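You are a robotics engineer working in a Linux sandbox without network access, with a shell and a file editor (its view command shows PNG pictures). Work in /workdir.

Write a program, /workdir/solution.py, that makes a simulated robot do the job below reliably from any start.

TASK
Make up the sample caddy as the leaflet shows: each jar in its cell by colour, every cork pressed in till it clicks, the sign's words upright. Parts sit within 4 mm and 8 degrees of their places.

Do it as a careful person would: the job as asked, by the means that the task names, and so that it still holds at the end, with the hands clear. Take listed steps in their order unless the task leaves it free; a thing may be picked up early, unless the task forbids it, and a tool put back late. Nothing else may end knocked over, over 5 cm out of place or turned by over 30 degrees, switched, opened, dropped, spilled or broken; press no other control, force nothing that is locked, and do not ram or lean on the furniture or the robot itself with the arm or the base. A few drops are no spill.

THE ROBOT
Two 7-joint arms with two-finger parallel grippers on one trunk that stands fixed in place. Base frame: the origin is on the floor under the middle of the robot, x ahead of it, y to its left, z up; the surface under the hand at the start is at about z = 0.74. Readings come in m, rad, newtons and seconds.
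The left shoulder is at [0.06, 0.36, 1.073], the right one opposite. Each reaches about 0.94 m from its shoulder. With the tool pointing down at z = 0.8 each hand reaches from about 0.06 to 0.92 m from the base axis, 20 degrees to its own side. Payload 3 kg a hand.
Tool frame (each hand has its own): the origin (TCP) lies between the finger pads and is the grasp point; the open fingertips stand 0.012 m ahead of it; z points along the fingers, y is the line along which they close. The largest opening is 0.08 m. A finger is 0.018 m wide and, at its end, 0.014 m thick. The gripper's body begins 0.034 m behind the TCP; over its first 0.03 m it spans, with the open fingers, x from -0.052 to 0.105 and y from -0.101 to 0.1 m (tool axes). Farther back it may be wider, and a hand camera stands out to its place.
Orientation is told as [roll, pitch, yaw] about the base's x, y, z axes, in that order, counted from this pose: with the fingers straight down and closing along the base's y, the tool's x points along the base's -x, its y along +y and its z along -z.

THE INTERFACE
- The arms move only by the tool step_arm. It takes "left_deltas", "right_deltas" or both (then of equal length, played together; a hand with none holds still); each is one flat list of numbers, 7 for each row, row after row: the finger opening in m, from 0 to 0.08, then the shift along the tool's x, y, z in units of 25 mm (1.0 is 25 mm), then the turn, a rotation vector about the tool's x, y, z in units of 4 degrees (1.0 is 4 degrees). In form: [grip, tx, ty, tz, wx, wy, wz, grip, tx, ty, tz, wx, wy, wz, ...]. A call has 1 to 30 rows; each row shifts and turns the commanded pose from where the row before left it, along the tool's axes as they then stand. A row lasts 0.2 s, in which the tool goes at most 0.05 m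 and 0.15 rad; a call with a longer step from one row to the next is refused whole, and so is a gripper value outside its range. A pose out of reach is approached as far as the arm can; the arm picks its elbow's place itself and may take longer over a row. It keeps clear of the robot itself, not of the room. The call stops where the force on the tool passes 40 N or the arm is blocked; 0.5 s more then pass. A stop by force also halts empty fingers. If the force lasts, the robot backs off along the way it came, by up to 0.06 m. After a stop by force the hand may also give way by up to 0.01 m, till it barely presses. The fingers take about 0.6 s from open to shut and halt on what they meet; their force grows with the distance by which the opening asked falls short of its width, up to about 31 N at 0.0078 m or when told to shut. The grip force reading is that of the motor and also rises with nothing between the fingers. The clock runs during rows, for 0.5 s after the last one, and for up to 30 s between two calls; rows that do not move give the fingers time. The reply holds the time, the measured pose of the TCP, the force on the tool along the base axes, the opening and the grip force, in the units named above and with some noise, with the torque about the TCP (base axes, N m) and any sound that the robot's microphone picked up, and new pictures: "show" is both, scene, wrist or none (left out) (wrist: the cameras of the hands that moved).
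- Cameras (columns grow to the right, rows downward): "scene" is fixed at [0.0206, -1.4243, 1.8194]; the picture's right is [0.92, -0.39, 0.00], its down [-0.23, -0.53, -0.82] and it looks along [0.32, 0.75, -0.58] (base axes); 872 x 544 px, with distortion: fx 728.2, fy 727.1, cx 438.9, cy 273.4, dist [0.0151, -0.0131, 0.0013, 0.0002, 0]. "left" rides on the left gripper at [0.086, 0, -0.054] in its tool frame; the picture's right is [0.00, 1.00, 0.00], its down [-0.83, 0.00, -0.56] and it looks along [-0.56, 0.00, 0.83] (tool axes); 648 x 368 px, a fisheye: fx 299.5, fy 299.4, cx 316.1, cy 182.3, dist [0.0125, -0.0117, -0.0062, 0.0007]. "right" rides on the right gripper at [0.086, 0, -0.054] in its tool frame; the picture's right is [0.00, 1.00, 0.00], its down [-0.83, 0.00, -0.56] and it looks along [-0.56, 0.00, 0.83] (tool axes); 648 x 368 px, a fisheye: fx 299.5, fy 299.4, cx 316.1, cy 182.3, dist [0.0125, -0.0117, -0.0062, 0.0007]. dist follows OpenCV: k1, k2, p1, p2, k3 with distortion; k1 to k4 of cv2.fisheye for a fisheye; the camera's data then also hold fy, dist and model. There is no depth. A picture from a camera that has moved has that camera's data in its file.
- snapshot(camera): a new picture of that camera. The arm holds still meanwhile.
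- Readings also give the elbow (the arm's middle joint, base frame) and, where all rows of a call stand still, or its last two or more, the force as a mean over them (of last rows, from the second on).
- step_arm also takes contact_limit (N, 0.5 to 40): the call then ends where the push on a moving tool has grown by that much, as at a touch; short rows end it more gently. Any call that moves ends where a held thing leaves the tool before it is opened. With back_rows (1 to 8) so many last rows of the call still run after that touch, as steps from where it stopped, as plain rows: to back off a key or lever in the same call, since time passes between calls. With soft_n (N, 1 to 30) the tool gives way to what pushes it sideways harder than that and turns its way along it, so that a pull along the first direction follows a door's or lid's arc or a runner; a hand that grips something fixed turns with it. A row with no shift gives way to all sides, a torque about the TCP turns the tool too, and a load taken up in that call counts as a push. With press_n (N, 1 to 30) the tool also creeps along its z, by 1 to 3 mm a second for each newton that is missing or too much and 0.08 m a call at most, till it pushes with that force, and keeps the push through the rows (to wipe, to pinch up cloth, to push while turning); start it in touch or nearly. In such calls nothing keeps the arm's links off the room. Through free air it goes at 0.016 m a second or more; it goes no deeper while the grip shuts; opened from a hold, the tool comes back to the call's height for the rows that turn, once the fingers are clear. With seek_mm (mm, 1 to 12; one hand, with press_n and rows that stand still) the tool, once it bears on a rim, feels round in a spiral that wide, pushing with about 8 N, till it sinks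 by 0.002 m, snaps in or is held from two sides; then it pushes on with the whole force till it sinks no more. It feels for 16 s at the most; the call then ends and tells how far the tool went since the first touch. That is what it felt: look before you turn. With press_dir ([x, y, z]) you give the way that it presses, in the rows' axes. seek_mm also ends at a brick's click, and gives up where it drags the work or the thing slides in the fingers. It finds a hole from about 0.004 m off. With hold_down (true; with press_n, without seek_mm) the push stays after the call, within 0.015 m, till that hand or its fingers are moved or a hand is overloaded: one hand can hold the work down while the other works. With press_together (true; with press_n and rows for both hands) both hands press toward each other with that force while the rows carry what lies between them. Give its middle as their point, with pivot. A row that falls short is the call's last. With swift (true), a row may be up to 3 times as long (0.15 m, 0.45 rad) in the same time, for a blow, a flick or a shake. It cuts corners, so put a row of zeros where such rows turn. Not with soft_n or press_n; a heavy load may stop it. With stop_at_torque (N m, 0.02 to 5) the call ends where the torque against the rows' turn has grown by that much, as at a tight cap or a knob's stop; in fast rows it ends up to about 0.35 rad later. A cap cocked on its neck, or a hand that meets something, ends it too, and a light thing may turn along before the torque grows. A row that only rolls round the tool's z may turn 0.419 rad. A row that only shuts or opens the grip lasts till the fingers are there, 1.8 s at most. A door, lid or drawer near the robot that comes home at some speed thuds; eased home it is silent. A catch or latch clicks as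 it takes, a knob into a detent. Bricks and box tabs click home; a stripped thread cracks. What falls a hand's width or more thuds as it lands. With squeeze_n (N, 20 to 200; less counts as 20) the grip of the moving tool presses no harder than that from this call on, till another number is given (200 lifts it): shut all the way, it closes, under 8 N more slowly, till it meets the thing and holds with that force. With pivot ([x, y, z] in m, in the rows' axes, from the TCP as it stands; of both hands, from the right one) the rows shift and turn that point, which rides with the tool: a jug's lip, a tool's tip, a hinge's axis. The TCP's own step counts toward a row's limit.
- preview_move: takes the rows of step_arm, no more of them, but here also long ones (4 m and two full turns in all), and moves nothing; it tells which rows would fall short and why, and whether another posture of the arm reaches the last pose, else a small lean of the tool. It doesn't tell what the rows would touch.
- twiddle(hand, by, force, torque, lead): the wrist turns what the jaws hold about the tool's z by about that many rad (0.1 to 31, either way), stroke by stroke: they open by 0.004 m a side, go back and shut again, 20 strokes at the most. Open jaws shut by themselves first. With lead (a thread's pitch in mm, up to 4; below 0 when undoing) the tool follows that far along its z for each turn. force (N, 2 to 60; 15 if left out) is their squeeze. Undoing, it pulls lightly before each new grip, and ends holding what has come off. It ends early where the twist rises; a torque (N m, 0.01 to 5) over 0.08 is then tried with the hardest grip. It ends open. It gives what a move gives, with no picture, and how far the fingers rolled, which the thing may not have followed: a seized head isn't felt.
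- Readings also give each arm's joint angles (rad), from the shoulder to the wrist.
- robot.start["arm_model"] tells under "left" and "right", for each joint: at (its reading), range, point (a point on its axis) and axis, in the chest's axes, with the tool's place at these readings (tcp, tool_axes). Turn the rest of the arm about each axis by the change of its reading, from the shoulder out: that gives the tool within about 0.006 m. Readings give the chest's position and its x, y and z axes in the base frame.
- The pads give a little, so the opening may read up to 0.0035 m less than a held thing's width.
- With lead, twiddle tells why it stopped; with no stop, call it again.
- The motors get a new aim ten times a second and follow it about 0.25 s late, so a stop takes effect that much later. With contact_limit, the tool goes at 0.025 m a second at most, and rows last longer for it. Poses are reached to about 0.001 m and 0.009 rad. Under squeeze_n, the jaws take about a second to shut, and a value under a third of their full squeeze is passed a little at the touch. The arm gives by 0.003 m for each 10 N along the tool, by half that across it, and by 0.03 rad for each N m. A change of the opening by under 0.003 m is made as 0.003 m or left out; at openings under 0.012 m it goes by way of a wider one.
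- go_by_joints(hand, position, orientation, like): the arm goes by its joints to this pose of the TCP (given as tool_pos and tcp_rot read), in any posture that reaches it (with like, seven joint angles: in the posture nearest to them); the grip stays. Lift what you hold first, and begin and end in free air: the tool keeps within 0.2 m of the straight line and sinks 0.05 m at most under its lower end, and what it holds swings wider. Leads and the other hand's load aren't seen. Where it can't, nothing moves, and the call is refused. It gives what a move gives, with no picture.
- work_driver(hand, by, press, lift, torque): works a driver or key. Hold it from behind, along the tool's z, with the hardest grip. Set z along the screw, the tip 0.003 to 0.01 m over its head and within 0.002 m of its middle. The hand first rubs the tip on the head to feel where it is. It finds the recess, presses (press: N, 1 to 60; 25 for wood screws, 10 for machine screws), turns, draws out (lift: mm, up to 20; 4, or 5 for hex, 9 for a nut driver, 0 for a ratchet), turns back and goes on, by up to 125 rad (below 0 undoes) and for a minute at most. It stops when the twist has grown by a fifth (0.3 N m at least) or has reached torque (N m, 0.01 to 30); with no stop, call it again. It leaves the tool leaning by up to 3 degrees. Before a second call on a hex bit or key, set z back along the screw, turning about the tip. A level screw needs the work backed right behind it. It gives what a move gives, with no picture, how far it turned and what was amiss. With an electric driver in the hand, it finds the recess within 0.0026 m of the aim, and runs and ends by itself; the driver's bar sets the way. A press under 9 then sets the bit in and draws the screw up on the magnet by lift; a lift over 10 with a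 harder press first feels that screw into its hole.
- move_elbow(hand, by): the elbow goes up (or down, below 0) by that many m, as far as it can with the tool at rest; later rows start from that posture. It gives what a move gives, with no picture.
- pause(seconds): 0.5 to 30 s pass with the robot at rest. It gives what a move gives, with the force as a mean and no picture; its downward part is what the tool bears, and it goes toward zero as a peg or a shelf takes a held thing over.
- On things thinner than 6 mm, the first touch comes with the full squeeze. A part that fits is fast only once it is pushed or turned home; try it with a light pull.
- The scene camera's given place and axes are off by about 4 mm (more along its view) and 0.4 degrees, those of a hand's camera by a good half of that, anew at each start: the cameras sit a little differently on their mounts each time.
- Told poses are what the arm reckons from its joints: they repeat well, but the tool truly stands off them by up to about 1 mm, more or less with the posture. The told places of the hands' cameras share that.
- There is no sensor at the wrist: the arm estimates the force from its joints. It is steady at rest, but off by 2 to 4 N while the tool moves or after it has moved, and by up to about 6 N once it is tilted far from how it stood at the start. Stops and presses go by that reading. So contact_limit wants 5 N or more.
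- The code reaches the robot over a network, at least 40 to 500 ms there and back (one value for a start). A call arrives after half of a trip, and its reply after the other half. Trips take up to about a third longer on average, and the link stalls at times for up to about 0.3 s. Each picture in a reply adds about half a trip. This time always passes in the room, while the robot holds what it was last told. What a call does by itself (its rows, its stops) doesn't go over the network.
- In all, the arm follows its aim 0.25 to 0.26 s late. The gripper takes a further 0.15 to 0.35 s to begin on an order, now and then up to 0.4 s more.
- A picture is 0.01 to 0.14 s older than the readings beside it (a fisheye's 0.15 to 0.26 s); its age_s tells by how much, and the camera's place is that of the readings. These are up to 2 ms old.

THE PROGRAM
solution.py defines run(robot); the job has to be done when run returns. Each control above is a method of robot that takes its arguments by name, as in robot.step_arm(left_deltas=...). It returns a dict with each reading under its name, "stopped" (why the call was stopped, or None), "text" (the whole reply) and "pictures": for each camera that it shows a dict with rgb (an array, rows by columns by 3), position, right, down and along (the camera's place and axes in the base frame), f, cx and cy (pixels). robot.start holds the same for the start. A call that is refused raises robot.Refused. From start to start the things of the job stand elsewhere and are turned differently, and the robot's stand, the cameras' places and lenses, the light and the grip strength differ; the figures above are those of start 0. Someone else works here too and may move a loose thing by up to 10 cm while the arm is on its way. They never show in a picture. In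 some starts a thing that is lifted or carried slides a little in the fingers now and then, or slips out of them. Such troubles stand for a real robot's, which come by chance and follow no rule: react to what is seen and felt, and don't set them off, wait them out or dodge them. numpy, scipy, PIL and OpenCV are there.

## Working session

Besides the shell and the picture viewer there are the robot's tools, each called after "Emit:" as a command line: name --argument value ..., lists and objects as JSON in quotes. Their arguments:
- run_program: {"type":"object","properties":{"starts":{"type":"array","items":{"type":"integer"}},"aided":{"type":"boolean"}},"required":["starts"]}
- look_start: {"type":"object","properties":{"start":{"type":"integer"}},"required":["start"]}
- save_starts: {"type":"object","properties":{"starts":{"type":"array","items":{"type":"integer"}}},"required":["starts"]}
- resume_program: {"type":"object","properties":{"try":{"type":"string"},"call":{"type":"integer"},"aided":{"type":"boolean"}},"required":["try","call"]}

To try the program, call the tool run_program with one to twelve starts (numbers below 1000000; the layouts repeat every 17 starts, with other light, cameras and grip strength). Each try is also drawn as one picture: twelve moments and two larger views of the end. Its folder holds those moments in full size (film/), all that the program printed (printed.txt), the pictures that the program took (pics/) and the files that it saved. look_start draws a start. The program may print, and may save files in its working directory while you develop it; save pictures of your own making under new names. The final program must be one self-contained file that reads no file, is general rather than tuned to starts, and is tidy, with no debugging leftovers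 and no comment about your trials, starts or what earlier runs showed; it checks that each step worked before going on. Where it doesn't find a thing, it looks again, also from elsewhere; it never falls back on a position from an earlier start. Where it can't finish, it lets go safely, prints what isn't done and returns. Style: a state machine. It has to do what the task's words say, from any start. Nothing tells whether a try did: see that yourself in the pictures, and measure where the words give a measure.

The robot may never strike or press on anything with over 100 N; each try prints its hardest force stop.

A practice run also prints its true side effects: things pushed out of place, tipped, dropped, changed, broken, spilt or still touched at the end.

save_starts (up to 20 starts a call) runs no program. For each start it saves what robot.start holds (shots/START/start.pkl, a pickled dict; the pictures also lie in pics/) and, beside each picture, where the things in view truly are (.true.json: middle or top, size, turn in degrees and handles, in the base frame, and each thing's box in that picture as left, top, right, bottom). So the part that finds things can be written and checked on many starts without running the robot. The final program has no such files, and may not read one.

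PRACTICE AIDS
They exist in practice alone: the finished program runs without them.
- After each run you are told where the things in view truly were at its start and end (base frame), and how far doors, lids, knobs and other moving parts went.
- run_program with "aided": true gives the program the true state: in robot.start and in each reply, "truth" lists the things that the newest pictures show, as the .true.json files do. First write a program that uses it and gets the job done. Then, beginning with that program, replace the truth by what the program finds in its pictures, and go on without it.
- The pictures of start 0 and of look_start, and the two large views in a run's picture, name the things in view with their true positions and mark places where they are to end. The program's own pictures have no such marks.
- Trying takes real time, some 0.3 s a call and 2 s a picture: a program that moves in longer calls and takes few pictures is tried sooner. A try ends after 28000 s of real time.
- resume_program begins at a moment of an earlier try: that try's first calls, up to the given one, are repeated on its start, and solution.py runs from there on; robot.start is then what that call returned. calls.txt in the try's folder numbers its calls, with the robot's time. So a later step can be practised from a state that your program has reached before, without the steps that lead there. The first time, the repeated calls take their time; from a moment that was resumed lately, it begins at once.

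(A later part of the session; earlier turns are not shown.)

```bash
cd /workdir; cat src/d_vision.py src/e_find.py
```

```text
# ------------------------------------------------------------------ seeing

def sample(image, pixels, method=cv2.INTER_LINEAR):
    """An image's values at pixels given as an array of rows by columns by two."""
    return cv2.remap(image, np.ascontiguousarray(pixels, np.float32), None, method)


def white_balance(picture):
    """The gains that give the table top, which fills much of the picture, its known colour."""
    pixels = cv2.blur(np.asarray(picture["rgb"], np.float32), (5, 5))[::4, ::4].reshape(-1, 3)
    casts = np.log(pixels[(pixels[:, 1] > 25) & (pixels[:, 1] < 170)] / TABLE_COLOUR + 0.01)
    casts -= casts[:, 1:2]
    cast = np.zeros(3)
    for reach in (0.18, 0.12, 0.08, 0.06):
        alike = np.linalg.norm(casts - cast, axis=1) < reach
        cast = np.median(casts[alike], axis=0) if alike.sum() > 100 else cast
    return np.exp(-cast).astype(np.float32)


class View:
    """One picture of a hand camera. `blockers` are the (shape, pose) pairs of the hands and their loads."""

    def __init__(self, picture, mount, gains, blockers):
        self.picture, self.rgb, self.gains = picture, np.asarray(picture["rgb"]), gains
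        axes = Rotation.from_matrix(np.array([picture[k] for k in ("right", "down", "along")]).T)
        self.told = frame(picture["position"], axes.as_matrix())
        self.camera = self.told @ mount
        self.focal = np.array([picture["f"], picture["fy"]])
        self.middle = np.array([picture["cx"], picture["cy"]])
        self.distortion = picture["dist"]
        self.blockers = blockers

    @property
    def eye(self):
        return origin(self.camera)

    def shrunk(self, point, pixel=0.001):
        """The picture with pixels of a given size at a point; rounded edges look crisp in it."""
        scale = min(1.0, np.linalg.norm(point - self.eye) / (pixel * self.focal[0]))
        (f, fy), (cx, cy) = self.focal * scale, (self.middle + 0.5) * scale - 0.5
        rgb = cv2.resize(self.rgb, None, fx=scale, fy=scale, interpolation=cv2.INTER_AREA)
        return View(dict(self.picture, rgb=rgb, f=f, fy=fy, cx=cx, cy=cy),
                    inverse(self.told) @ self.camera, self.gains, self.blockers)

    def project(self, points):
        local = (points - self.eye) @ self.camera[:3, :3]
        out = np.hypot(local[..., 0], local[..., 1]) + 1e-12
        off_axis = np.minimum(np.arctan2(out, local[..., 2]), 1.3)
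        bent = off_axis * np.polyval([*self.distortion[::-1], 1], off_axis ** 2)
        return local[..., :2] * (bent / out)[..., None] * self.focal + self.middle

    def linearised(self, points):
        """The pixels of points, and how they move with a shift (point, base axis, pixel axis)."""
        pixels = self.project(points[:, None] + np.vstack([np.zeros(3), 1e-4 * np.eye(3)]))
        return pixels[:, 0], (pixels[:, 1:] - pixels[:, :1]) / 1e-4

    def shows(self, points, others=(), own=None):
        """Which points lie in the lens's circle with no hand or other thing before them."""
        half = np.array(self.rgb.shape[1::-1]) / 2
        off = self.project(points) - half
        shown = (abs(off) < half - 4).all(1) & (np.linalg.norm(off, axis=1) < 0.93 * half[0])
        blockers = [(shape, pose) for shape, pose in self.blockers if shape is not own]
        for things, margin in ((blockers, 0.002), (others, 0.0)):
            for shape, pose in things:
                if shown.any():
                    back = inverse(pose)
                    shown[shown] = ~shape.hides(apply(back, points[shown]), apply(back, self.eye), margin)
        return shown

    def edges_of(self, shape, pose, others=()):
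        """The shape's visible edge points, with pixels, pixel shifts and normals in the picture."""
        points, directions = shape.outline(apply(inverse(pose), self.eye))
        points, directions = apply(pose, points), directions @ pose[:3, :3].T
        shown = self.shows(points, others, shape)
        pixels, shifts = self.linearised(points[shown])
        along = unit(np.einsum("pa,pab->pb", directions[shown], shifts))
        return points[shown], pixels, shifts, np.c_[-along[:, 1], along[:, 0]]

    def smooth(self):
        return cv2.GaussianBlur(self.rgb * self.gains, (0, 0), 0.7)

    def edge_field(self):
        """Cosine and sine of twice the gradient's direction, fading where the picture is flat."""
        light = np.log(self.smooth + 25)
        dx, dy = (cv2.Sobel(light, -1, *order, scale=1 / 8) for order in ((1, 0), (0, 1)))
        tensor = np.dstack([(dx * dx).sum(2), (dy * dy).sum(2), (dx * dy).sum(2)])
        xx, yy, xy = cv2.split(cv2.GaussianBlur(tensor, (0, 0), 0.7))
        return np.dstack([xx - yy, 2 * xy]) / (xx + yy + 0.018 ** 2)[..., None]

    def has_colour(self, points, colour):
        middle, width, saturation, value = COLOURS[colour]
        found = sample(self.smooth, self.project(points)) / 255
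        h, s, v = cv2.split(cv2.cvtColor(found, cv2.COLOR_RGB2HSV))
        return ((abs(wrapped(h - middle)) <= width) & (s >= saturation[0]) & (s <= saturation[1])
                & (v >= value[0]) & (v <= value[1]))

    def busy(self):
        return cv2.GaussianBlur(np.linalg.norm(self.edge_field, axis=2), (0, 0), 2)

    def edge_strength(self, points):
        return sample(self.busy, self.project(points))

    def nearest_edges(self, pixels, normals, reach):
        """How far along its normal the picture's edge lies from each pixel, and its contrast."""
        steps = np.arange(-reach - 1.5, reach + 1.6, 0.25)
        profile = sample(self.smooth, pixels[:, None] + normals[:, None] * steps[:, None], cv2.INTER_CUBIC)
        contrast = np.linalg.norm(profile[:, 6:] - profile[:, :-6], axis=2)
        before, here, after = contrast[:, :-2], contrast[:, 1:-1], contrast[:, 2:]
        steps = steps[4:-4]
        merit = np.sqrt(here) * np.exp(-0.5 * (steps / reach) ** 2) * (here >= before) * (here > after)
        pick = np.arange(len(pixels)), merit.argmax(1)
        bend = np.minimum(before[pick] - 2 * here[pick] + after[pick], -1e-6)
        return steps[pick[1]] + 0.125 * (before[pick] - after[pick]) / bend, here[pick] * (merit[pick] > 0)


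def match(shape, pose, views, offsets=np.zeros((1, 3)), others=()):
    """How well the pictures show the shape's edges, from 0 to 1, for each offset of the pose."""
    total, count = np.zeros(len(offsets)), 0
    for view in views:
        _, pixels, shifts, normals = view.edges_of(shape, pose, others)
        if len(pixels):
            spots = pixels + (offsets @ shifts.transpose(1, 0, 2).reshape(3, -1)).reshape(len(offsets), -1, 2)
            wanted = np.c_[normals[:, 0] ** 2 - normals[:, 1] ** 2, 2 * normals.prod(1)]
            total += sample(view.edge_field, spots).reshape(len(offsets), -1) @ wanted.ravel()
            count += len(pixels)
    return total / (count + 10)


def search(shape, poses, views, offsets, others=()):
    """The best (match, pose) among the poses, each tried at all the offsets."""
    best = -1.0, poses[0]
    for pose in poses:
        scores = match(shape, pose, views, offsets, others)
        if scores.max() > best[0]:
            best = scores.max(), moved(pose, offsets[scores.argmax()])
    return best


def edge_equations(shape, pose, view, others, reach):
    """Points, pixel misses and the misses' gradients, weighted against stray edges."""
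    points, pixels, shifts, normals = view.edges_of(shape, pose, others)
    if not len(points):
        return points, np.zeros(0), points
    miss, contrast = view.nearest_edges(pixels, normals, reach)
    weight = np.clip(contrast / 25 - 0.15, 0, 1) / np.sqrt(1 + (miss / (0.3 * reach)) ** 2) / reach
    return points, miss * weight, np.einsum("pab,pb->pa", shifts, normals) * weight[:, None]


def turned(shape, pose, axis, degrees):
    middle = frame(apply(pose, shape.centre))
    return middle @ turn(axis, degrees) @ inverse(middle) @ pose


def twisted(pose, about, twist):
    """The pose after a shift and a turn that are given in the frame `about`."""
    return about @ frame(twist[:3], rotation(twist[3:])) @ inverse(about) @ pose


def twist_rows(points, gradients, about):
    axes = about[:3, :3]
    return np.hstack([gradients @ axes, np.cross(points - origin(about), gradients) @ axes])


def fit(shape, pose, views, freedom, axes=np.eye(3), others=(), reaches=(4, 3, 2, 2, 1.5, 1.5)):
    """Lays the shape's edges on those of the pictures.

    `freedom` tells how far the shape may shift along and turn about `axes`.
    """
    spread = np.r_[freedom[:3], np.radians(freedom[3:])]
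    start, gone = pose, np.zeros(6)
    about = frame(apply(pose, shape.centre), axes)
    for reach in reaches:
        points, misses, gradients = (np.concatenate(part) for part in zip(
            *(edge_equations(shape, pose, view, others, reach) for view in views)))
        rows = twist_rows(points, gradients, about) * spread
        gone += np.linalg.solve(rows.T @ rows + np.eye(6), rows.T @ misses - gone)
        pose = twisted(start, about, gone * spread)
    return pose


def fit_mount(shape, pose, views):
    """How a camera sits off its told place, from its pictures of one shape that lies flat."""
    spread = np.r_[0.004, 0.004, 0, 0, 0, 0.05, [0.003] * 3, [0.005] * 3]
    start, about, gone = pose, frame(origin(pose)), np.zeros(12)
    for view in views:
        view.camera = view.told
    poses = [turned(shape, pose, Z, degrees) for degrees in (-1, 0, 1)]
    offsets = [origin(search(shape, poses, [view], grid([0.009] * 3, 0.001))[1]) - origin(pose) for view in views]
    rows = np.vstack([np.c_[X, Y, -view.told[:3, :3]] for view in views])
    shifts = [0, 1, 6, 7, 8]
    gone[shifts] = np.linalg.lstsq(rows, np.concatenate(offsets), rcond=None)[0] / spread[shifts]
    for reach in (6, 4, 3, 2, 2, 1.5, 1.5, 1.5):
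        pose = twisted(start, about, (gone * spread)[:6])
        mount = twisted(np.eye(4), np.eye(4), (gone * spread)[6:])
        rows, misses = [], []
        for view in views:
            view.camera = view.told @ mount
            points, miss, gradients = edge_equations(shape, pose, view, (), reach)
            rows.append(np.hstack([twist_rows(points, gradients, about),
                                   -twist_rows(points, gradients, view.camera)]) * spread)
            misses.append(miss)
        rows = np.vstack(rows)
        gone += np.linalg.solve(rows.T @ rows + np.eye(12), rows.T @ np.concatenate(misses) - gone)
    return mount, pose


def ground_map(views, measure, height, area):
    """Spots 5 mm apart over an area (x0, x1, y0, y1), and a measure's mean over the pictures."""
    xs, ys = np.arange(*area[:2], 0.005), np.arange(*area[2:], 0.005)
    spots = np.stack(np.meshgrid(xs, ys, [height], indexing="ij"), -1)[:, :, 0]
    votes, weights = np.zeros(spots.shape[:2]), np.zeros(spots.shape[:2])
    for view in views:
        steepness = unit(view.eye - spots)[..., 2]
        weight = steepness ** 4 * (steepness > 0.55)
        weight[weight > 0] *= view.shows(spots[weight > 0])
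        votes += weight * measure(view, spots)
        weights += weight
    return spots, votes / (weights + 0.01)


def colour_map(views, colour, height, area):
    return ground_map(views, lambda view, spots: view.has_colour(spots, colour), height, area)


def peaks(spots, share, size, count, least):
    """The spots about which a patch of that size is richest, the best first."""
    share = cv2.GaussianBlur(share, (0, 0), size / 0.015)
    found = []
    while len(found) < count and share.max() > least:
        found.append(spots.reshape(-1, 3)[share.argmax()])
        share[np.linalg.norm(spots - found[-1], axis=2) < size] = 0
    return found


def best_views(views, point, count=3):
    """The pictures that show a point from nearest by."""
    around = point + grid((0.02, 0.02, 0), 0.02)
    merit = [view.shows(around).mean() / np.linalg.norm(view.eye - point) ** 2 for view in views]
    return [views[i] for i in np.argsort(merit)[::-1][:count] if merit[i] >= 0.3 * max(merit)]


# ------------------------------------------------------------------ finding things

FLAT = np.array([0.004, 0.004, 0, 0, 0, 3])
LOOSE = np.array([0.003, 0.003, 0.003, 5, 5, 3])
ROUND_MATCH = 0.48


def best(findings):
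    """The best of some (match, pose) pairs."""
    return max(findings, key=lambda each: each[0], default=(0.0, None))


def centred(shape, pose, spot):
    """The pose, shifted level so that the shape's middle comes over the spot."""
    return moved(pose, (spot - apply(pose, shape.centre)) * (1, 1, 0))


def settle(shape, pose, views, reach, turns=(0,), others=(), freedom=FLAT):
    """Looks for a shape that rests near a pose; gives (match, pose)."""
    poses = [turned(shape, pose, Z, degrees) for degrees in turns]
    offsets = grid((reach, reach, 0), np.clip(reach / 8, 0.001, 0.003))
    pose = fit(shape, search(shape, poses, views, offsets, others)[1], views, freedom, others=others)
    return match(shape, pose, views, others=others)[0], pose


def scan(shape, pose, views):
    """Looks for a flat-lying shape that has been pushed away from a pose."""
    offsets = grid((0.03, 0.03, 0), 0.003)
    rough = best(search(shape, [moved(turned(shape, pose, Z, degrees), tile) for degrees in range(-30, 31, 5)],
                        views, offsets) for tile in grid((0.12, 0.12, 0), 0.06) if np.linalg.norm(tile) < 0.15)
    return settle(shape, rough[1], views, 0.004, (-2, 0, 2))


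def find_caddy(views, area):
    """The caddy is looked for about dark patches amid wood, which could be its floor."""
    spots, dark = colour_map(views, "dark", TABLE + CADDY_FLOOR, area)
    wood = cv2.GaussianBlur(colour_map(views, "wood", TABLE + CADDY_TOP, area)[1], (0, 0), 8)
    bare = colour_map(views, "table", TABLE + CADDY_FLOOR, area)[1]
    found = (0.0, None)
    for spot in peaks(spots, dark * wood * (1 - 0.7 * bare), 0.06, 6, 0.005):
        near = best_views(views, spot)
        poses = [shift(*spot[:2], TABLE) @ turn(Z, yaw) @ shift(*np.negative(CAVITY_MIDDLE), 0)
                 for yaw in range(0, 360, 5)]
        rough = search(CADDY, poses, near, grid((0.036, 0.036, 0), 0.003))[1]
        found = best([found, settle(CADDY, rough, near, 0.004, (-2, 0, 2))])
        if found[0] > 0.6:
            break
    return found


def find_boards(views, area):
    """The rack and the jars' board, each as (match, pose), from the large tan patches."""
    boards = []
    for spot in peaks(*colour_map(views, "tan", BOARD, area), 0.25, 2, 0.3):
        near = best_views(views, spot)
        facing = centred(JAR_BOARD, shift(*spot) @ turn(Z, -90), spot)
        score, pose = settle(JAR_BOARD, facing, near, 0.054, range(-30, 31, 3))
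        boards.append((settle(RACK, pose, near, 0.006, (-1, 0, 1)), (score, pose)))
    boards.sort(key=lambda each: each[1][0] - each[0][0])
    return best(rack for rack, _ in boards[:1]), best(board for _, board in boards[1:])


def find_table(views):
    """The part of the table that the job is on, as (x0, x1, y0, y1)."""
    spots, bare = colour_map(views, "table", TABLE, (0.30, 0.80, -0.75, 0.85))
    ys = spots[0, bare.mean(0) > 0.3, 1]
    return (0.24, 1.0, ys[0], ys[-1]) if len(ys) > 100 else None


def room_shape(area):
    """What the hands must keep off: the table and what stands at its ends."""
    right, left = area[2:]
    return Blocks([box((0.2, 1.3), (right, left), (0.6, TABLE)),
                   box((-0.6, 1.3), (left, left + 0.3), (0, 1.8)),
                   box((0.2, 1.3), (right - 0.5, right), (0.6, 0.86))])


def find_leaflet(views, area, behind, others):
    """The leaflet leans back on its easel; its foot is the white band beyond x = behind."""
    spots, white = colour_map(views, "white", TABLE + 0.004, (behind, behind + 0.06, area[2] + 0.1, area[3] - 0.1))
    band = (white > 0.5).sum(0) >= 2
    band &= np.convolve(band, np.ones(16))[:len(band)] > 10
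    if band.sum() < 12:
        return 0.0, None
    foot = np.median(spots[(white > 0.5).argmax(0)[band], 0, 0])
    corner = shift(foot, spots[0, band, 1].max(), TABLE)
    return settle(LEAFLET, corner @ turn(Y, LEAFLET_LEAN), views, 0.024, others=others)


def resting_poses(shape, tilt, ground=TABLE):
    """The ways in which a round thing may rest at a tilt."""
    poses = [turn(Z, yaw) @ turn(Y, tilt) for yaw in range(0, 360, 360 if tilt % 180 == 0 else 45 if tilt < 45 else 20)]
    return [moved(pose, Z * (ground - lowest([(shape, pose)]))) for pose in poses]


def find_round(shape, spot, views, reach, others=(), grounds=(TABLE, BOARD)):
    """Looks for a jar or a cork about a spot, however it rests; leaning is taken as less likely."""
    small, offsets = [view.shrunk(spot) for view in views], grid((reach, reach, 0), 0.002)
    found = []
    for tilt, ground in itertools.product(TILTS[shape], grounds):
        rough = [search(shape, [centred(shape, pose, spot)], small, offsets, others)
                 for pose in resting_poses(shape, tilt, ground)]
        freedom = np.array([0.003, 0.003, 0.001] + [3 if tilt % 180 else 0.3] * 2 + [8])
        for _, pose in sorted(rough, key=lambda each: -each[0])[:2]:
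            pose = fit(shape, pose, small, freedom, others=others, reaches=(3, 2, 1.5))
            pose = search(shape, [pose], views, grid([0.001] * 3, 0.0005), others)[1]
            pose = fit(shape, pose, views, freedom, others=others, reaches=(3, 2, 1.5))
            found.append((match(shape, pose, views, others=others)[0] - 0.08 * (tilt == 20), pose))
    return best(found)


def find_jar(colour, views, area, others=()):
    """A jar is looked for about the patches of its colour."""
    found = (0.0, None)
    for spot in peaks(*colour_map(views, colour, TABLE + 0.035, area), 0.05, 6, 0.12):
        near = best_views(views, spot)
        score, pose = find_round(JAR, spot, near, 0.016, others)
        if colour_share(JAR, pose, near, colour) > 0.3:
            found = best([found, (score, pose)])
        if found[0] > 0.55:
            break
    return found


def colour_share(shape, pose, views, colour):
    """How much of a round thing's core has the colour in the pictures."""
    core = apply(pose, shape.centre + grid((shape.width / 3, shape.width / 3, shape.height / 2.5), 0.005))
    seen = np.concatenate([view.has_colour(core[None], colour)[0, view.shows(core)] for view in views])
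    return seen.sum() / (len(seen) + 1)


def find_corks(views, area, others=()):
    """Corks are looked for wherever the pictures are tan and not plain; the best come first."""
    height = TABLE + 0.017
    spots, tan = colour_map(views, "tan", height, area)
    busy = ground_map(views, View.edge_strength, height, area)[1]
    likely = (cv2.blur(tan, (3, 3)) > 0.5) & (cv2.blur(busy, (7, 7)) > 0.12)
    for shape, pose in others:
        likely[likely] = shape.distance(apply(inverse(pose), spots[likely] + 0.002 * Z)) > 0.008
    offsets = np.vstack([grid((0.02, 0.02, 0), 0.0025) + Z * lift for lift in (0, 0.008)])
    poses = resting_poses(CORK, 0) + resting_poses(CORK, 90)[::2]
    rough = []
    for row, column in np.unique(np.argwhere(likely) // 8, axis=0):
        spot = spots[0, 0] + np.array([8 * row + 3.5, 8 * column + 3.5, 0]) * 0.005
        rough.append(search(CORK, [centred(CORK, pose, spot) for pose in poses], best_views(views, spot), offsets, others))
    corks = []
    for score, pose in distinct(rough)[:12]:
        spot = apply(pose, CORK.centre)
        near = best_views(views, spot)
        score, pose = find_round(CORK, spot, near, 0.008, others)
        if colour_share(CORK, pose, near, "tan") > 0.5 and gap((CORK, pose), others) > -0.005:
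            corks.append((score, pose))
    return distinct(corks)


def distinct(corks):
    """Of (match, pose) pairs that overlap only the best is kept."""
    kept = []
    for score, pose in sorted(corks, key=lambda each: -each[0]):
        if all(np.linalg.norm(apply(pose, CORK.centre) - apply(other, CORK.centre)) > 0.028 for _, other in kept):
            kept.append((score, pose))
    return kept


def fallen_poses(figure):
    """The ways in which a plate or the spoon may lie: first those that are level on something, then those that lean."""
    for kinds in ([(90, ground) for ground in LEVELS], [(lean, TABLE + 0.006) for lean in range(0, 121, 10)]):
        poses = [moved(turn(X, lean), Z * (ground - lowest([(figure, turn(X, lean))]))) for lean, ground in kinds]
        yield [turn(Z, yaw) @ pose for pose in poses for yaw in range(0, 360, 6)]


def unrest(figure, pose, others):
    """How far a thing floats above all others or lies inside one; upright, it may stand in a slot."""
    foot = lowest([(figure, pose)]) - TABLE
    rim = np.maximum(apply(pose, figure.points), (-np.inf, -np.inf, TABLE + 0.004))
    sunk = -min(shape.distance(apply(inverse(place), rim)).min() for shape, place in others)
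    return max(min(foot, gap((figure, pose), others)), -foot, 2 * sunk * (angle(pose[:3, 2], Z) > 8))


def has_tints(figure, pose, views, others):
    """Whether each of a figure's colours shows in one of the pictures."""
    def share(view, points, colour):
        seen = view.has_colour(points[None], colour)[0, view.shows(points, others)]
        return seen.sum() / (len(seen) + 1)

    return all(any(share(view, apply(pose, points), colour) > least for view in views)
               for points, colour, least in TINTS[figure])


def likeness(figure, pose, views, others=()):
    """How much the pictures look like a figure at a pose: all pieces of its rim, its marks and its plain parts."""
    def busy(points):
        seen = [view.edge_strength(points[None])[0, view.shows(points, others)] for view in views]
        return np.concatenate(seen + [[0.3]]).mean()

    rim = [match(piece, pose, views, others=others)[0] for piece in figure.pieces]
    return (min(rim) + np.mean(rim)) / 2 + 0.5 * (busy(apply(pose, figure.marked)) - busy(apply(pose, figure.plain)))


def find_fallen(shape, likely, spot, reach, views, others):
    """Looks for a plate or the spoon at some likely poses and within reach of a spot; gives (likeness, pose) pairs."""
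    def alike(pose, other):
        return np.linalg.norm(apply(pose, figure.skin) - apply(other, figure.skin), axis=1).max() < 0.008

    figure, found = FIGURES[shape], []
    small, offsets = [view.shrunk(spot, 0.002) for view in views], grid((0.033, 0.033, 0), 0.003)
    for poses, doubt in zip(fallen_poses(figure), (0.0, 0.1)):
        rough = [search(figure, [centred(figure, pose, spot + tile)], small, offsets)
                 for tile in grid((reach - 0.033, reach - 0.033, 0), 0.066) for pose in poses]
        rough = [pose for score, pose in rough
                 if score > 0.25 and has_tints(figure, pose, views, ()) and unrest(figure, pose, others) < 0.009]
        kept = [(pose, -0.1) for pose in likely]
        for pose in sorted(rough, key=lambda pose: -likeness(figure, pose, small)):
            if len(kept) < 20 and not any(alike(pose, other) for other, _ in kept):
                kept.append((pose, doubt))
        for pose, against in kept:
            pose = settle(figure, pose, small, 0.012, (-4, -2, 0, 2, 4), others)[1]
            loose = fit(figure, fit(figure, pose, small, LOOSE, others=others), views, LOOSE / 2, others=others)
            for pose, extra in ((fit(figure, pose, views, FLAT / 2, others=others), 0.0), (loose, 0.05)):
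                extra += 40 * max(0, unrest(figure, pose, others) - 0.003)
                if has_tints(figure, pose, views, others):
                    found.append((likeness(figure, pose, views + small, others) - against - extra, pose))
        if best(found)[0] > 0.6:
            break
    return found
```

```bash
cd /workdir; cat src/f_arm.py src/g_plan.py
```

```text
# ------------------------------------------------------------------ the robot

SWIVELS = (0, 0.3, -0.3, 0.6, -0.6)
STILL_ROWS = 3


class Trouble(Exception):
    """A step did not work out."""


class Thing:
    """Something on the table; `sure` is false while it has to be looked for."""

    def __init__(self, name, shape, pose=None):
        self.name, self.shape, self.pose = name, shape, pose
        self.sure = pose is not None

    @property
    def body(self):
        return self.shape, self.pose

    @property
    def centre(self):
        return apply(self.pose, self.shape.centre)

    def seen_at(self, pose):
        self.pose, self.sure = pose, True

    def missed(self, why):
        self.sure = False
        return Trouble(f"the {self.name} {why}")


class Chain:
    """An arm's joints, as the robot describes them. The third joint's angle is called the swivel."""

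    # Balls that cover the forearm: how far each lies from the elbow toward the wrist, and their radii.
    SHARES, RADII = np.array([0, 0.5, 1]), np.array([0.13, 0.105, 0.09])

    def __init__(self, model, chest):
        self.points, self.axes = apply(chest, model["point"]), unit(model["axis"]) @ chest[:3, :3].T
        self.rest, (self.low, self.high) = np.array(model["at"]), np.transpose(model["range"])
        self.tool = chest @ frame(model["tcp"], np.transpose(model["tool_axes"]))

    def forward(self, joints):
        """The tool's pose, and a point and a direction for each joint's axis."""
        pose, points, axes = np.eye(4), [], []
        for point, axis, change in zip(self.points, self.axes, joints - self.rest):
            points.append(apply(pose, point))
            axes.append(pose[:3, :3] @ axis)
            swing = rotation(axis * change)
            pose = pose @ frame(point - swing @ point, swing)
        return pose @ self.tool, np.array(points), np.array(axes)

    def solve(self, target, joints, swivel=None, rounds=8):
        """The joints that reach a pose by the least change, with a given swivel if any."""
        for _ in range(rounds):
            pose, points, axes = self.forward(joints)
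            miss = np.r_[origin(target) - origin(pose), rotation_vector(target[:3, :3] @ pose[:3, :3].T)]
            slopes = np.hstack([np.cross(axes, origin(pose) - points), axes]).T
            if swivel is not None:
                slopes, miss = np.vstack([slopes, np.eye(7)[2]]), np.r_[miss, swivel - joints[2]]
            if abs(miss).max() < 0.001:
                break
            change = slopes.T @ np.linalg.solve(slopes @ slopes.T + 1e-4 * np.eye(len(miss)), miss)
            joints = joints + change / max(1, abs(change).max() / 0.4)
        return joints

    def track(self, way, joints, swivel=None):
        return [joints := self.solve(pose, joints, swivel, 3) for pose in way]

    def strain(self, way, postures, obstacles):
        """Zero while the arm gets to each pose with its forearm free and its joints at ease; 1 is too much."""
        poses, points, _ = map(np.array, zip(*map(self.forward, postures)))
        postures = np.array(postures)
        balls = (points[:, 3:4] + self.SHARES[:, None] * (points[:, 4:5] - points[:, 3:4])).reshape(-1, 3)
        overlap = max((self.RADII - shape.distance(apply(inverse(pose), balls)).reshape(-1, 3)).max()
                      for shape, pose in obstacles)
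        spare = np.minimum(postures - self.low, self.high - postures).min()
        miss = np.linalg.norm(poses[:, :3, 3] - np.array(way)[:, :3, 3], axis=1).max()
        return (max(0, overlap / 0.02) + np.clip(1 - spare / 0.15, 0, 3) / 3 + max(0, miss / 0.015 - 0.2)
                + np.clip(abs(postures[:, 2]).max() - 0.7, 0, 0.5))


class Rig:
    """Both arms, the robot's latest reply, and whether a click has been heard."""

    def __init__(self, robot):
        self.robot, self.reply = robot, robot.start
        self.left, self.right = Arm(self, "left"), Arm(self, "right")
        self.arms = (self.left, self.right)
        self.clicked = False

    def other(self, arm):
        return self.left if arm is self.right else self.right

    def call(self, control, ways, **options):
        """Makes one call that takes arms along their ways, and takes note of what came of it."""
        try:
            self.reply = control(**options)
        except self.robot.Refused as refusal:
            raise Trouble(str(refusal)) from refusal
        self.clicked |= any(sound in self.reply["text"].partition("heard:")[2] for sound in ("snap", "click"))
        for arm, way in ways.items():
            arm.follow(way, pressing="press_n" in options)
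        for arm in self.arms:
            if (lost := arm.lost_load()) and arm in ways:
                raise Trouble(f"the {lost.name} has slipped out of the fingers")

    def play(self, ways, look=False, **options):
        """Takes arms through their lists of poses, a row for each; gives the new views, if any."""
        count = max(map(len, ways.values())) + STILL_ROWS * look
        ways = {arm: way + way[-1:] * (count - len(way)) for arm, way in ways.items()}
        for first in range(0, count, 30):
            parts = {arm: way[first:first + 30] for arm, way in ways.items()}
            rows = {f"{arm.side}_deltas": arm.rows(part) for arm, part in parts.items()}
            if look and first + 30 >= count:
                options["show"] = "wrist"
            self.call(self.robot.step_arm, parts, **rows, **options)
            if self.reply["stopped"]:
                break
        return [self.view(arm) for arm in ways if "show" in options]

    def view(self, arm):
        loads = [each.load.body for each in self.arms if each.load]
        return View(self.reply["pictures"][arm.side], arm.mount, arm.gains, [each.hand for each in self.arms] + loads)

    def travel(self, routes, look=False, step=0.04):
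        """Moves arms through free air, each by way of its own list of poses."""
        views = self.play({arm: arm.way([arm.aim] + route, step) for arm, route in routes.items()}, look)
        if self.reply["stopped"]:
            raise Trouble(self.reply["stopped"])
        for arm, route in routes.items():
            if np.linalg.norm(origin(arm.pose) - origin(route[-1])) > 0.025:
                raise Trouble(f"the {arm.side} hand fell short of its aim")
        return views


class Arm:
    """One arm: its readings, the pose it was last told (`aim`), and what it holds.

    `hold` is the load's pose in the tool frame.
    """

    def __init__(self, rig, side):
        self.rig, self.side = rig, side
        self.outward = 1 if side == "left" else -1
        chest = frame(rig.reply["chest position"], np.transpose(rig.reply["chest axes"]))
        self.chain = Chain(rig.reply["arm_model"][side], chest)
        self.shoulder = self.chain.points[0]
        self.aim, self.opening = self.pose, 0.08
        self.mount, self.gains = np.eye(4), white_balance(rig.reply["pictures"][side])
        self.load, self.hold, self.held_width = None, None, None
        self.first_view = View(rig.reply["pictures"][side], self.mount, self.gains, [])
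        self.camera_in_tool = inverse(self.pose) @ self.first_view.told

    @property
    def pose(self):
        axes = Rotation.from_euler("xyz", self.rig.reply[f"{self.side}_tcp_rot"]).as_matrix()
        return frame(self.rig.reply[f"{self.side}_tool_pos"], axes) @ turn(Y, 180)

    @property
    def joints(self):
        return np.array(self.rig.reply[f"{self.side}_joint angles"])

    @property
    def width(self):
        return self.rig.reply[f"{self.side}_gripper_width"]

    @property
    def hand(self):
        return hand_shape(round(1000 * self.width)), self.pose

    def bodies(self, pose, opening=None):
        """The hand and its load as they would be with the tool at a pose."""
        hand = hand_shape(round(1000 * (self.width if opening is None else opening))), pose
        return [hand] + ([(self.load.shape, pose @ self.hold)] if self.load else [])

    def imagined_view(self, pose, blockers):
        view = copy.copy(self.first_view)
        view.camera, view.blockers = pose @ self.camera_in_tool, self.bodies(pose) + blockers
        return view

    # ---- reach

    def attitude(self, pose):
        """The tool's swing from straight down and its yaw (rad), the yaw as the wrist can turn to it."""
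        swing = swing_between(-Z, pose[:3, 2])[:3, :3]
        middle = heading(swing.T @ self.wrist(pose)[1]) - 45 * self.outward
        return np.r_[rotation_vector(swing)[:2], math.radians(middle + self.wrist_turn(pose))]

    def wrist(self, pose):
        """The wrist's place from the shoulder, and the way from it to the tool's axis."""
        along = pose[:3, 2]
        flange = origin(pose) - 0.207 * along - self.shoulder
        out = unit(flange - along * (flange @ along))
        return flange - 0.088 * out, out

    def stretch(self, pose):
        """How far the wrist is from the shoulder; the straight arm spans 0.72 m."""
        return np.linalg.norm(self.wrist(pose)[0])

    def wrist_turn(self, pose):
        """About how far the last joint stands from the middle of its range."""
        return wrapped(heading(-self.wrist(pose)[1] @ pose[:3, :3]) + 45 * self.outward)

    def reaches(self, *poses):
        """A quick test of reach; `fits` is the thorough one."""
        return all(0.26 < self.stretch(pose) < 0.716 and abs(self.wrist_turn(pose)) < 152 for pose in poses)

    def fits(self, pose, obstacles):
        way = self.way([self.chain.tool, pose], 0.1, 0.3)
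        postures = (self.chain.track(way + [pose], self.chain.rest, swivel)[-1:] for swivel in (None, *SWIVELS))
        return any(self.chain.strain([pose], posture, obstacles) < 0.05 for posture in postures)

    def strain(self, route, obstacles, swivel=None):
        """The strain along a route, if the arm takes the given swivel at its first pose."""
        way = self.way(route)
        joints = self.chain.solve(route[0], self.chain.solve(route[0], self.joints), swivel)
        return self.chain.strain(way, self.chain.track(way, joints), obstacles)

    def effort(self, pose):
        return np.linalg.norm(self.attitude(pose) - self.attitude(self.aim))

    # ---- moves

    def way(self, route, step=0.04, swing=0.125):
        """A pose for each row, straight from the first pose of the route through the others."""
        poses = []
        for start, end in zip(route, route[1:]):
            before, after = (np.r_[origin(pose), self.attitude(pose)] for pose in (start, end))
            change = after - before
            count = math.ceil(max(np.linalg.norm(change[:3]) / step, np.linalg.norm(change[3:]) / swing, 0.1))
            for x, y, z, swing_x, swing_y, yaw in np.linspace(before, after, count + 1)[1:]:
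                poses.append(frame((x, y, z), rotation((swing_x, swing_y, 0)) @ rotation(Z * yaw)) @ turn(Y, 180))
        return poses

    def rows(self, way):
        steps = [inverse(before) @ after for before, after in zip([self.aim] + way, way)]
        return [float(value) for step in steps for value in
                (self.opening, *origin(step) / 0.025, *np.degrees(rotation_vector(step[:3, :3])) / 4)]

    def follow(self, way, pressing):
        """Brings the aim up to date after a call. A press shifts it unseen, which shows in the next free move."""
        reply, pose = self.rig.reply, self.pose
        if "commanded pose is now the measured" in reply["text"]:
            self.aim = pose
        elif reply["stopped"]:
            spots = [placed(end, origin(start) + share * (origin(end) - origin(start)))
                     for start, end in zip([self.aim] + way, way) for share in np.linspace(0, 1, 21)]
            self.aim = min(spots, key=lambda spot: np.linalg.norm(origin(spot) - origin(pose))
                           + 0.1 * np.linalg.norm(spot[:3, :3] - pose[:3, :3]))
        else:
            self.aim = way[-1]
        if not pressing and np.linalg.norm(reply[f"{self.side}_ft_force"]) < 6:
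            if np.linalg.norm(origin(pose) - origin(self.aim)) > 0.0018:
                self.aim = placed(self.aim, origin(pose))
            if np.linalg.norm(rotation_vector(pose[:3, :3].T @ self.aim[:3, :3])) > 0.012:
                self.aim = placed(pose, origin(self.aim))

    def go(self, *route, look=False, step=0.04):
        return self.rig.travel({self: list(route)}, look, step)

    def creep(self, target, limit=9, step=0.01):
        """Goes slowly to a pose and tells whether it got there without a touch."""
        self.rig.play({self: self.way([self.aim, target], step)}, contact_limit=limit)
        return not self.rig.reply["stopped"]

    def steer(self, target):
        """Moves by the measured miss, which is finer than aiming at the target itself."""
        swing = target[:3, :3] @ self.pose[:3, :3].T
        if np.linalg.norm(rotation_vector(swing)) < 0.004:
            swing = np.eye(3)
        self.go(frame(origin(self.aim) + origin(target) - origin(self.pose), swing @ self.aim[:3, :3]))

    def press(self, force, way, **options):
        """Presses straight down, all along a way."""
        down = [float(value) for value in self.aim[:3, :3].T @ -Z]
        self.rig.play({self: way}, press_n=force, press_dir=down, **options)

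    def swivel_to(self, swivel):
        """Swings the elbow round, in steps so small that the tool stays where it is."""
        aim, start = self.aim, self.joints[2]
        orientation = Rotation.from_matrix((aim @ turn(Y, 180))[:3, :3]).as_euler("xyz")
        for value in np.linspace(start, swivel, math.ceil(abs(swivel - start) / 0.45) + 1)[1:]:
            like = self.chain.solve(aim, self.joints, value)
            self.rig.call(self.rig.robot.go_by_joints, {self: [aim]}, hand=self.side, position=origin(aim).tolist(),
                          orientation=orientation.tolist(), like=like.tolist())

    # ---- the fingers

    def jaws(self, opening):
        """Opens or shuts the fingers; a jolt halts them, so after one they are told again."""
        self.opening = opening
        self.rig.play({self: [self.aim]})
        if self.rig.reply["stopped"]:
            self.rig.play({self: [self.aim]})

    def take(self, thing, hold):
        self.load, self.hold, self.held_width = thing, hold, self.width
        thing.seen_at(self.pose @ hold)

    def lost_load(self):
        """Keeps track of the load, and gives it if it has left the fingers."""
        load = self.load
        if load:
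            load.pose = self.pose @ self.hold
            if self.width < 0.4 * self.held_width:
                self.load, load.sure = None, False
        return None if self.load else load

    def release(self, opening):
        self.load = None
        self.jaws(opening)


# ------------------------------------------------------------------ planning

# The ways to sweep the table: the near and the far x, the height, the yaw and the lean.
SWEEPS = ((0.455, 0.70, 1.0, 0, 12), (0.44, 0.66, 1.03, 0, 25), (0.52, 0.72, 1.0, 35, 12), (0.52, 0.72, 1.0, -35, 12))
STANDING_TILTS = (0, 5, 10, 15, 20, 24)


def face_grip(point, flip, tilt=0):
    """A tool pose in a thing's frame that closes along its y; tilt above 0 lifts the camera."""
    return frame(point) @ turn(Z, flip) @ turn(Y, 180 + tilt)


def usual_grip(shape, outward):
    """The grip on the top of a plate or the spoon; each hand takes its own end of the sign and leans away from the other."""
    if shape is SIGN:
        return face_grip((-0.03 * outward, 0, SIGN.height - 0.008), 90 - 90 * outward, -30)
    return face_grip((0, 0, 0.094 if shape is SPOON else 0.037), 180)


def spun_like(pose, model):
    """A round thing's pose, turned about its own axis so that it lies as much like the model as it can."""
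    return placed(swing_between(model[:3, 2], pose[:3, 2]) @ model, origin(pose))


def backed(pose, distance=0.06):
    return pose @ shift(0, 0, -distance)


def looking_at(point, yaw, distance, steep=27):
    """A tool pose whose camera has the point in its free middle, `steep` degrees off the vertical."""
    pose = tool_pose(point, yaw, steep - 27, yaw)
    return pose @ turn(Y, -27) @ shift(0, 0, -distance) @ turn(Y, 27) @ shift(-0.086, 0, 0.054)


def centred_hold(shape, hold):
    """Where a thing comes to lie once the pads have closed on it from both sides."""
    grip_point = apply(inverse(hold), np.zeros(3))
    if shape not in (JAR, CORK):
        anchor, now = grip_point * (1, 0, 1), hold[:3, 1]
        wanted = Y * np.sign(now[1])
    elif by_its_ends(inverse(hold)):
        anchor, now = shape.centre, hold[:3, 2]
        wanted = Y * np.sign(now[1])
    else:
        anchor, now = grip_point * Z, hold[:3, 2]
        wanted = now * (1, 0, 1)
    about = frame(apply(hold, anchor))
    hold = about @ swing_between(now, wanted) @ inverse(about) @ hold
    return moved(hold, -Y * apply(hold, anchor)[1])


def round_grips(shape, pose):
    """Tool poses, in its own frame, that take a jar or a cork; the plainest first."""
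    lean, top_side = angle(pose[:3, 2], Z), heading(pose[2, :3])
    if lean < 40:
        top = shape.height - 0.0015 * (shape is CORK)
        return [face_grip((0, 0, top - 0.00006 * abs(tilt)), spin, tilt)
                for tilt in (0, 10, -10, 20, -20, 30, 40, 47, 52) for spin in range(0, 360, 10)]
    if lean > 140:
        return [face_grip(shape.centre, spin, 180 + tilt) for tilt in (45, 35, 20) for spin in range(0, 360, 15)]
    waist, backs = ((0, 0, 0.030), (-0.002, 0.002)) if shape is JAR else ((0, 0, 0.016), (0.002, 0.005))
    across = [face_grip(waist, roll, lean - slant) @ turn(Z, flip) for roll in (0, 15, -15, 30, -30)
              for slant in (45, 35, 25, 50, 10, 0, -15, -30, -45) for flip in (0, 180)]
    by_ends = [face_grip(shape.centre, roll, 90) @ turn(Z, flip)
               for roll in (0, 15, -15, 30, -30, 45, -45) for flip in (90, -90)]
    return [backed(turn(Z, top_side) @ grip, back) for grip in across + by_ends for back in backs]


def by_its_ends(grip):
    return abs(grip[2, 1]) > 0.7


def bent_grip(grip, changes):
    """A grip on a round thing after three turns and two shifts, each from -1 to 1 of what the pads forgive."""
    slack = 20 if by_its_ends(grip) else 9
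    return grip @ frame(axes=rotation(np.radians(changes[:3] * (slack, 12, slack)))) @ shift(
        0.004 * changes[3], 0, -0.004 * changes[4])


def setting_pose(shape, hold, tilt):
    """The tool's pose that rests a round load at a tilt on the origin, with the least lean of the hand."""
    axis = (turn(Y, 180) @ hold)[:3, 2]
    tool = turn(unit(np.cross(axis, Z)), angle(axis, Z) - tilt) @ turn(Y, 180)
    return moved(tool, -apply(tool @ hold, shape.centre) * (1, 1, 0) - Z * lowest([(shape, tool @ hold)]))


def can_stand(shape, grip):
    """Whether a grip lets the hand set a round thing down so nearly upright that it falls on its foot."""
    tool = setting_pose(shape, inverse(grip), STANDING_TILTS[-1])
    return lowest([(hand_shape(50), tool)]) > 0.004


def width_in(shape, grip):
    """The opening that just goes round a thing."""
    return 2 * abs(apply(inverse(grip), shape.skin)[:, 1]).max()


def free_spots(views, area, half_sizes, wanted):
    """Spots of bare table with that much room about them, the nearest to the wanted one first."""
    spots, bare = colour_map(views, "table", TABLE + 0.008, area)
    window = np.ones([2 * round(size / 0.005) + 1 for size in half_sizes], np.uint8)
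    solid = cv2.medianBlur((bare > 0.5).astype(np.uint8), 3)
    free = spots[cv2.erode(solid, window, borderValue=0) > 0] * (1, 1, 0) + TABLE * Z
    return free[np.argsort(np.linalg.norm(free[:, :2] - wanted, axis=1))]
```

```bash
cd /workdir; cat src/h_scene.py; cat dev/dump29.py dev/drop.py dev/x6.py
```

```text
# ------------------------------------------------------------------ what stands where

class Stage(enum.Enum):
    LOOSE = enum.auto()
    PUT_IN = enum.auto()
    PRESSED = enum.auto()
    DONE = enum.auto()


class Part(Thing):
    """A thing that goes into the caddy: its seat there, and how far above it it first meets a rim."""

    def __init__(self, name, shape, seat, entry, colour=None, in_rack=None):
        super().__init__(name, shape)
        self.seat, self.entry, self.colour = seat, entry, colour
        self.rack_seat = self.in_rack = in_rack
        self.stage = Stage.LOOSE
        self.searches = self.hard_grips = self.set_downs = self.shifts = self.insertions = self.presses = 0


def cell(colour):
    column, row = CELLS[colour]
    x, y = CAVITY_MIDDLE
    return shift(x + (1 - column) * CELL_PITCH, y + (0.5 - row) * CELL_PITCH, CADDY_FLOOR)


class Scene:
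    """What is known of the table, and the looks that keep it true."""

    def __init__(self):
        self.caddy, self.rack, self.leaflet = Thing("caddy", CADDY), Thing("rack", RACK), Thing("leaflet", LEAFLET)
        middle = shift(*CAVITY_MIDDLE, CADDY_FLOOR)
        self.dividers = [Part("long divider", LONG_DIVIDER, middle, 0.030, in_rack=shift(0, -0.045, 0))]
        for name, side, y in (("first", -1, -0.135), ("second", 1, -0.09)):
            seat = middle @ shift(side * CELL_PITCH / 2, 0, 0) @ turn(Z, -90)
            self.dividers.append(Part(f"{name} short divider", SHORT_DIVIDER, seat, 0.030, in_rack=shift(0, y, 0)))
        self.jars = {colour: Part(f"{colour} jar", JAR, cell(colour), 0.040, colour) for colour in CELLS}
        self.corks = [Part(f"cork of the {colour} jar", CORK, cell(colour) @ ON_JAR, 0.009, colour) for colour in CELLS]
        self.spoon = Part("spoon", SPOON, shift(*SPOON_HOLE, CADDY_FLOOR), 0.030, in_rack=shift(0.15, -0.05, 0))
        self.sign = Part("sign", SIGN, shift(*SLOT_MIDDLE, CADDY_FLOOR), 0.030, in_rack=np.eye(4))
        self.parts = [*self.dividers, *self.jars.values(), *self.corks, self.spoon, self.sign]
        self.loose_corks, self.room, self.boards = [], [], []
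        self.area, self.overview = None, []
        self.empty_spots = []

    def bodies(self, *leaving_out):
        """All things of known place, as (shape, pose) pairs."""
        things = [self.caddy, self.rack, self.leaflet, *self.parts, *self.loose_corks]
        return [thing.body for thing in things if thing.sure and thing not in leaving_out]

    def near(self, thing):
        """The bodies that could hide a thing."""
        return [(shape, pose) for shape, pose in self.bodies(thing)
                if shape.distance(apply(inverse(pose), thing.centre[None]))[0] < thing.shape.radius + 0.06]

    def ground_under(self, spot, margin):
        """The heights at which something may stand at a spot."""
        inside = -min(JAR_BOARD.distance(apply(inverse(pose), [(*spot[:2], TABLE + 0.004)]))[0]
                      for pose in self.boards + [self.rack.pose])
        return [BOARD] if inside > 0.0039 else [TABLE, BOARD] if inside > -margin else [TABLE]

    def on_rack(self, thing):
        return JAR_BOARD.distance(apply(inverse(self.rack.pose), [(*thing.centre[:2], TABLE + 0.004)]))[0] < 0

    def set_caddy(self, pose):
        for part in self.parts:
            if part.stage is not Stage.LOOSE:
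                part.pose = pose @ inverse(self.caddy.pose) @ part.pose
        self.caddy.seen_at(pose)

    def set_rack(self, pose):
        self.rack.seen_at(pose)
        for part in self.parts:
            if part.in_rack is not None:
                part.seen_at(pose @ part.in_rack)

    def see_caddy(self, views):
        score, pose = settle(CADDY, self.caddy.pose, views, 0.008, (-2, 0, 2), self.near(self.caddy))
        if score < 0.45:
            raise self.caddy.missed("is not where it was")
        self.set_caddy(pose)

    def see_rack(self, views):
        score, pose = settle(RACK, self.rack.pose, views, 0.012, (-3, 0, 3), self.near(self.rack))
        if score < 0.4:
            raise self.rack.missed("is not where it was")
        self.set_rack(pose)

    def see_leaflet(self, views):
        others = self.bodies(self.leaflet)
        if self.leaflet.sure:
            score, pose = settle(LEAFLET, self.leaflet.pose, views, 0.012, others=others)
        else:
            score, pose = find_leaflet(views, self.area, origin(self.rack.pose)[0] + 0.015, others)
        if score > 0.5:
            self.leaflet.seen_at(pose)

    def see_jar(self, jar, views):
        score, pose = find_jar(jar.colour, views, self.area)
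        if score > ROUND_MATCH:
            jar.seen_at(pose)

    def doubt(self, shape, pose):
        """A finding counts for less where a hand has already found nothing."""
        return 0.08 * sum(np.linalg.norm(apply(pose, shape.centre) - spot) < 0.02 for spot in self.empty_spots)

    def see_corks(self, views):
        """Adds the corks that the pictures show to the loose ones."""
        found = distinct((score - self.doubt(CORK, pose), pose) for score, pose in find_corks(views, self.area, self.bodies()))
        self.loose_corks += [Thing("cork", CORK, pose) for score, pose in found if score > ROUND_MATCH]

    def see_fallen(self, part, views, spot, reach):
        """Finds a plate or the spoon about a spot, and turns its frame so that its y points upward."""
        shape, others = part.shape, self.bodies(part) + [(JAR_BOARD, pose) for pose in self.boards]
        twins = [apply(pose, shape.centre) for other, pose in others if other is shape]
        likely = [part.pose] if part.sure else [self.rack.pose @ part.rack_seat, self.caddy.pose @ part.seat]
        score, pose = best((score - self.doubt(shape, pose), pose)
                           for score, pose in find_fallen(shape, likely, spot, reach, views, others)
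                           if all(np.linalg.norm(apply(pose, shape.centre) - twin) > 0.01 for twin in twins))
        if score < 0.55:
            raise part.missed("is not found")
        part.seen_at(pose @ turn(Z, 180 * (pose[2, 1] < 0)))

    def see_round(self, thing, views):
        """Measures a loose jar or cork; tells whether it stands plainly upright."""
        shape, others, foot = thing.shape, self.near(thing), lowest([thing.body])
        grounds = self.ground_under(thing.centre, 0.03) + [foot] * bool(foot > BOARD + 0.004)
        score, pose = find_round(shape, thing.centre, views, 0.016, others, grounds)
        if (score < ROUND_MATCH or gap((shape, pose), others) < -0.006
                or colour_share(shape, pose, views, thing.colour if shape is JAR else "tan") < 0.2):
            self.empty_spots.append(thing.centre)
            raise thing.missed("is not where it was")
        centre = apply(pose, shape.centre)
        standing = best(settle(shape, shift(*centre[:2], height), views, 0.006, others=others)
                        for height in self.ground_under(centre, 0.008))
        upright = angle(pose[:3, 2], Z) < 12 and standing[0] > score - 0.06
        thing.seen_at(standing[1] if upright else pose)
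        return upright

    def see_load(self, arm, views):
        """The load's pose as the pictures show it.

        It can slide and swing in the fingers. From one side that is hard to tell, so it is
        believed only on strong evidence, or once the part has failed to go in.
        """
        part, tool, others = arm.load, arm.pose, self.near(arm.load)
        shape, axes = part.shape, tool[:3, :3]

        def refined(poses, offsets, freedom):
            pose = fit(shape, search(shape, poses, views, offsets, others)[1], views, np.array(freedom), axes, others)
            return match(shape, pose, views, others=others)[0], pose

        two_sides = len(views) > 1
        along = 0.003 if shape in DIVIDERS else 0.0002 if shape in (CORK, SPOON) else 0.002
        score, pose = refined([tool @ arm.hold], grid((1.5 * along, 0.002, 0), 0.001) @ axes.T,
                              (along, 0.001, 0.0006, 0.3, 0.3, 0.3))
        if shape not in DIVIDERS and (part.insertions or shape is not SPOON):
            middle = tool @ shift(0, (inverse(tool) @ pose - arm.hold)[1, 3], 0)
            slides = (grid((0.010, 0, 0.012), 0.001) @ axes.T if two_sides else
                      np.outer(np.arange(-8 if part.insertions else 0, 14), -0.001 * Z))
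            slid = refined([middle @ turn(Y, swing) @ arm.hold for swing in sorted(range(-24, 25, 2), key=abs)],
                           slides, (along, 0.001, 0.001, 0.3, 1, 0.3))
            if slid[0] > score + (0.06 if two_sides or part.insertions else 0.22):
                return slid[1]
        return pose


import sys,pickle,os,copy; sys.path.insert(0,'/workdir/dev')
from fake import *; from rec import pack
import numpy as np
def one(start,upto):
    run='/workdir/runs/029_start%d'%start; out=[]
    g={'__name__':'sol'}; exec(compile(open('/tmp/sol029.py').read(),'sol','exec'),g)
    os.makedirs('/tmp/w%d'%start,exist_ok=True); os.chdir('/tmp/w%d'%start)
    R=Replay(run,upto); S=g['Scene']; f=S.see_fallen
    def sf(s,part,views,spot,reach):
        j=g['_J'][0]; inv=g['inverse']
        pk=lambda v:(dict(v.picture,rgb=None),g['cv2'].imencode('.png',v.rgb)[1],inv(v.told)@v.camera,v.gains,[(round(1000*2*(b.boxes[3][:,1].max()*-1)),p) for b,p in v.blockers if len(getattr(b,'boxes',[]))>5])
        T=[t for n in (R.n-1,R.n) for t in R.L[n][2].get('truth',[])]
        out.append(dict(start=start,n=R.n,name=part.name,views=[pk(v) for v in views],spot=spot,reach=reach,truth=T,sure=part.sure,
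            parts={p.name:(p.pose,p.sure,p.stage.name,p.in_rack is not None) for p in s.parts},corks=[c.pose for c in s.loose_corks],caddy=s.caddy.pose,rack=s.rack.pose,
            leaflet=s.leaflet.pose,boards=s.boards,area=s.area,reply={k:v for k,v in j.rig.reply.items() if k not in('pictures','truth')},aims=[a.aim for a in j.rig.arms],
            loads=[(a.load and a.load.name,a.hold) for a in j.rig.arms]))
        return f(s,part,views,spot,reach)
    S.see_fallen=sf
    try: g['run'](R)
    except Done: pass
    j=g['_J'][0]
    pickle.dump(dict(start=R.L[0][2],spots=g['colour_map'](j.scene.overview,'table',.748,(0.32,0.66,-0.55,0.55)),cases=out),open('/workdir/data/f29_%d.pkl'%start,'wb')); print(start,len(out),R.n,flush=True)
for a in sys.argv[1:]: one(*map(int,a.split(':')))
# ---- dev: forced drops.  _DROPS: {part name: rows of free flight after the grip at which it falls}
_DROPS={}; _flown=collections.Counter()
_play0=Rig.play
def _let_fall(rig,arm,way):
    log('  FORCED DROP',arm.load.name,len(way))
    rows=arm.rows(way)
    for k in range(max(0,len(way)-2),len(way)): rows[7*k]=0.012
    thing=arm.load; del _DROPS[thing.name]
    rig.call(rig.robot.step_arm,{arm:way},**{arm.side+'_deltas':rows})
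    _play0(rig,{arm:[arm.aim]})
def _play_drop(rig,ways,look=False,**o):
    for arm,way in ways.items():
        if arm.load and arm.load.name in _DROPS and not o and len(way)>3:
            left=_DROPS[arm.load.name]-_flown[arm.load.name]; _flown[arm.load.name]+=len(way)
            if left<=len(way): _let_fall(rig,arm,way[:min(30,max(1,left))])
    return _play0(rig,ways,look,**o)
Rig.play=_play_drop
def _rng(robot): return np.random.default_rng(int(abs(robot.start['left_tool_pos'][0]*1e4+robot.start['pictures']['left']['f']*1e3)))
# ---- dev: random forced drops in the real state machine
Job.TIME_LIMIT=2000
def run(robot):
    _LOG[0]=open('log.txt','w'); g=_rng(robot); full=g.random()<_FULL
    j=Job(Rec(robot,None)); _J[0]=j; s=j.scene
    if full:
        _DROPS['spoon']=int(g.integers(3,16)); un=Job.unrack; late=[int(g.integers(2,15))]
        def unrack(j):
            if j.part is s.spoon and late: _flown['sign']=0; _DROPS['sign']=late.pop()
            return un(j)
        Job.unrack=unrack
    else:
        j.given_up|=set(s.corks)|set(s.jars.values())
        _DROPS[s.dividers[g.integers(3)].name]=int(g.integers(1,16)); _DROPS['sign']=int(g.integers(1,40))
        if g.random()<.5: _DROPS['spoon']=int(g.integers(1,16))
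        Job.TIME_LIMIT=1400
    log('PLAN',full,_DROPS); print('full' if full else 'short',_DROPS)
    try: j.run()
    except Exception:
        log(traceback.format_exc()); print('EXC',traceback.format_exc().splitlines()[-1][:200])
    log('END')
_FULL=.3
```

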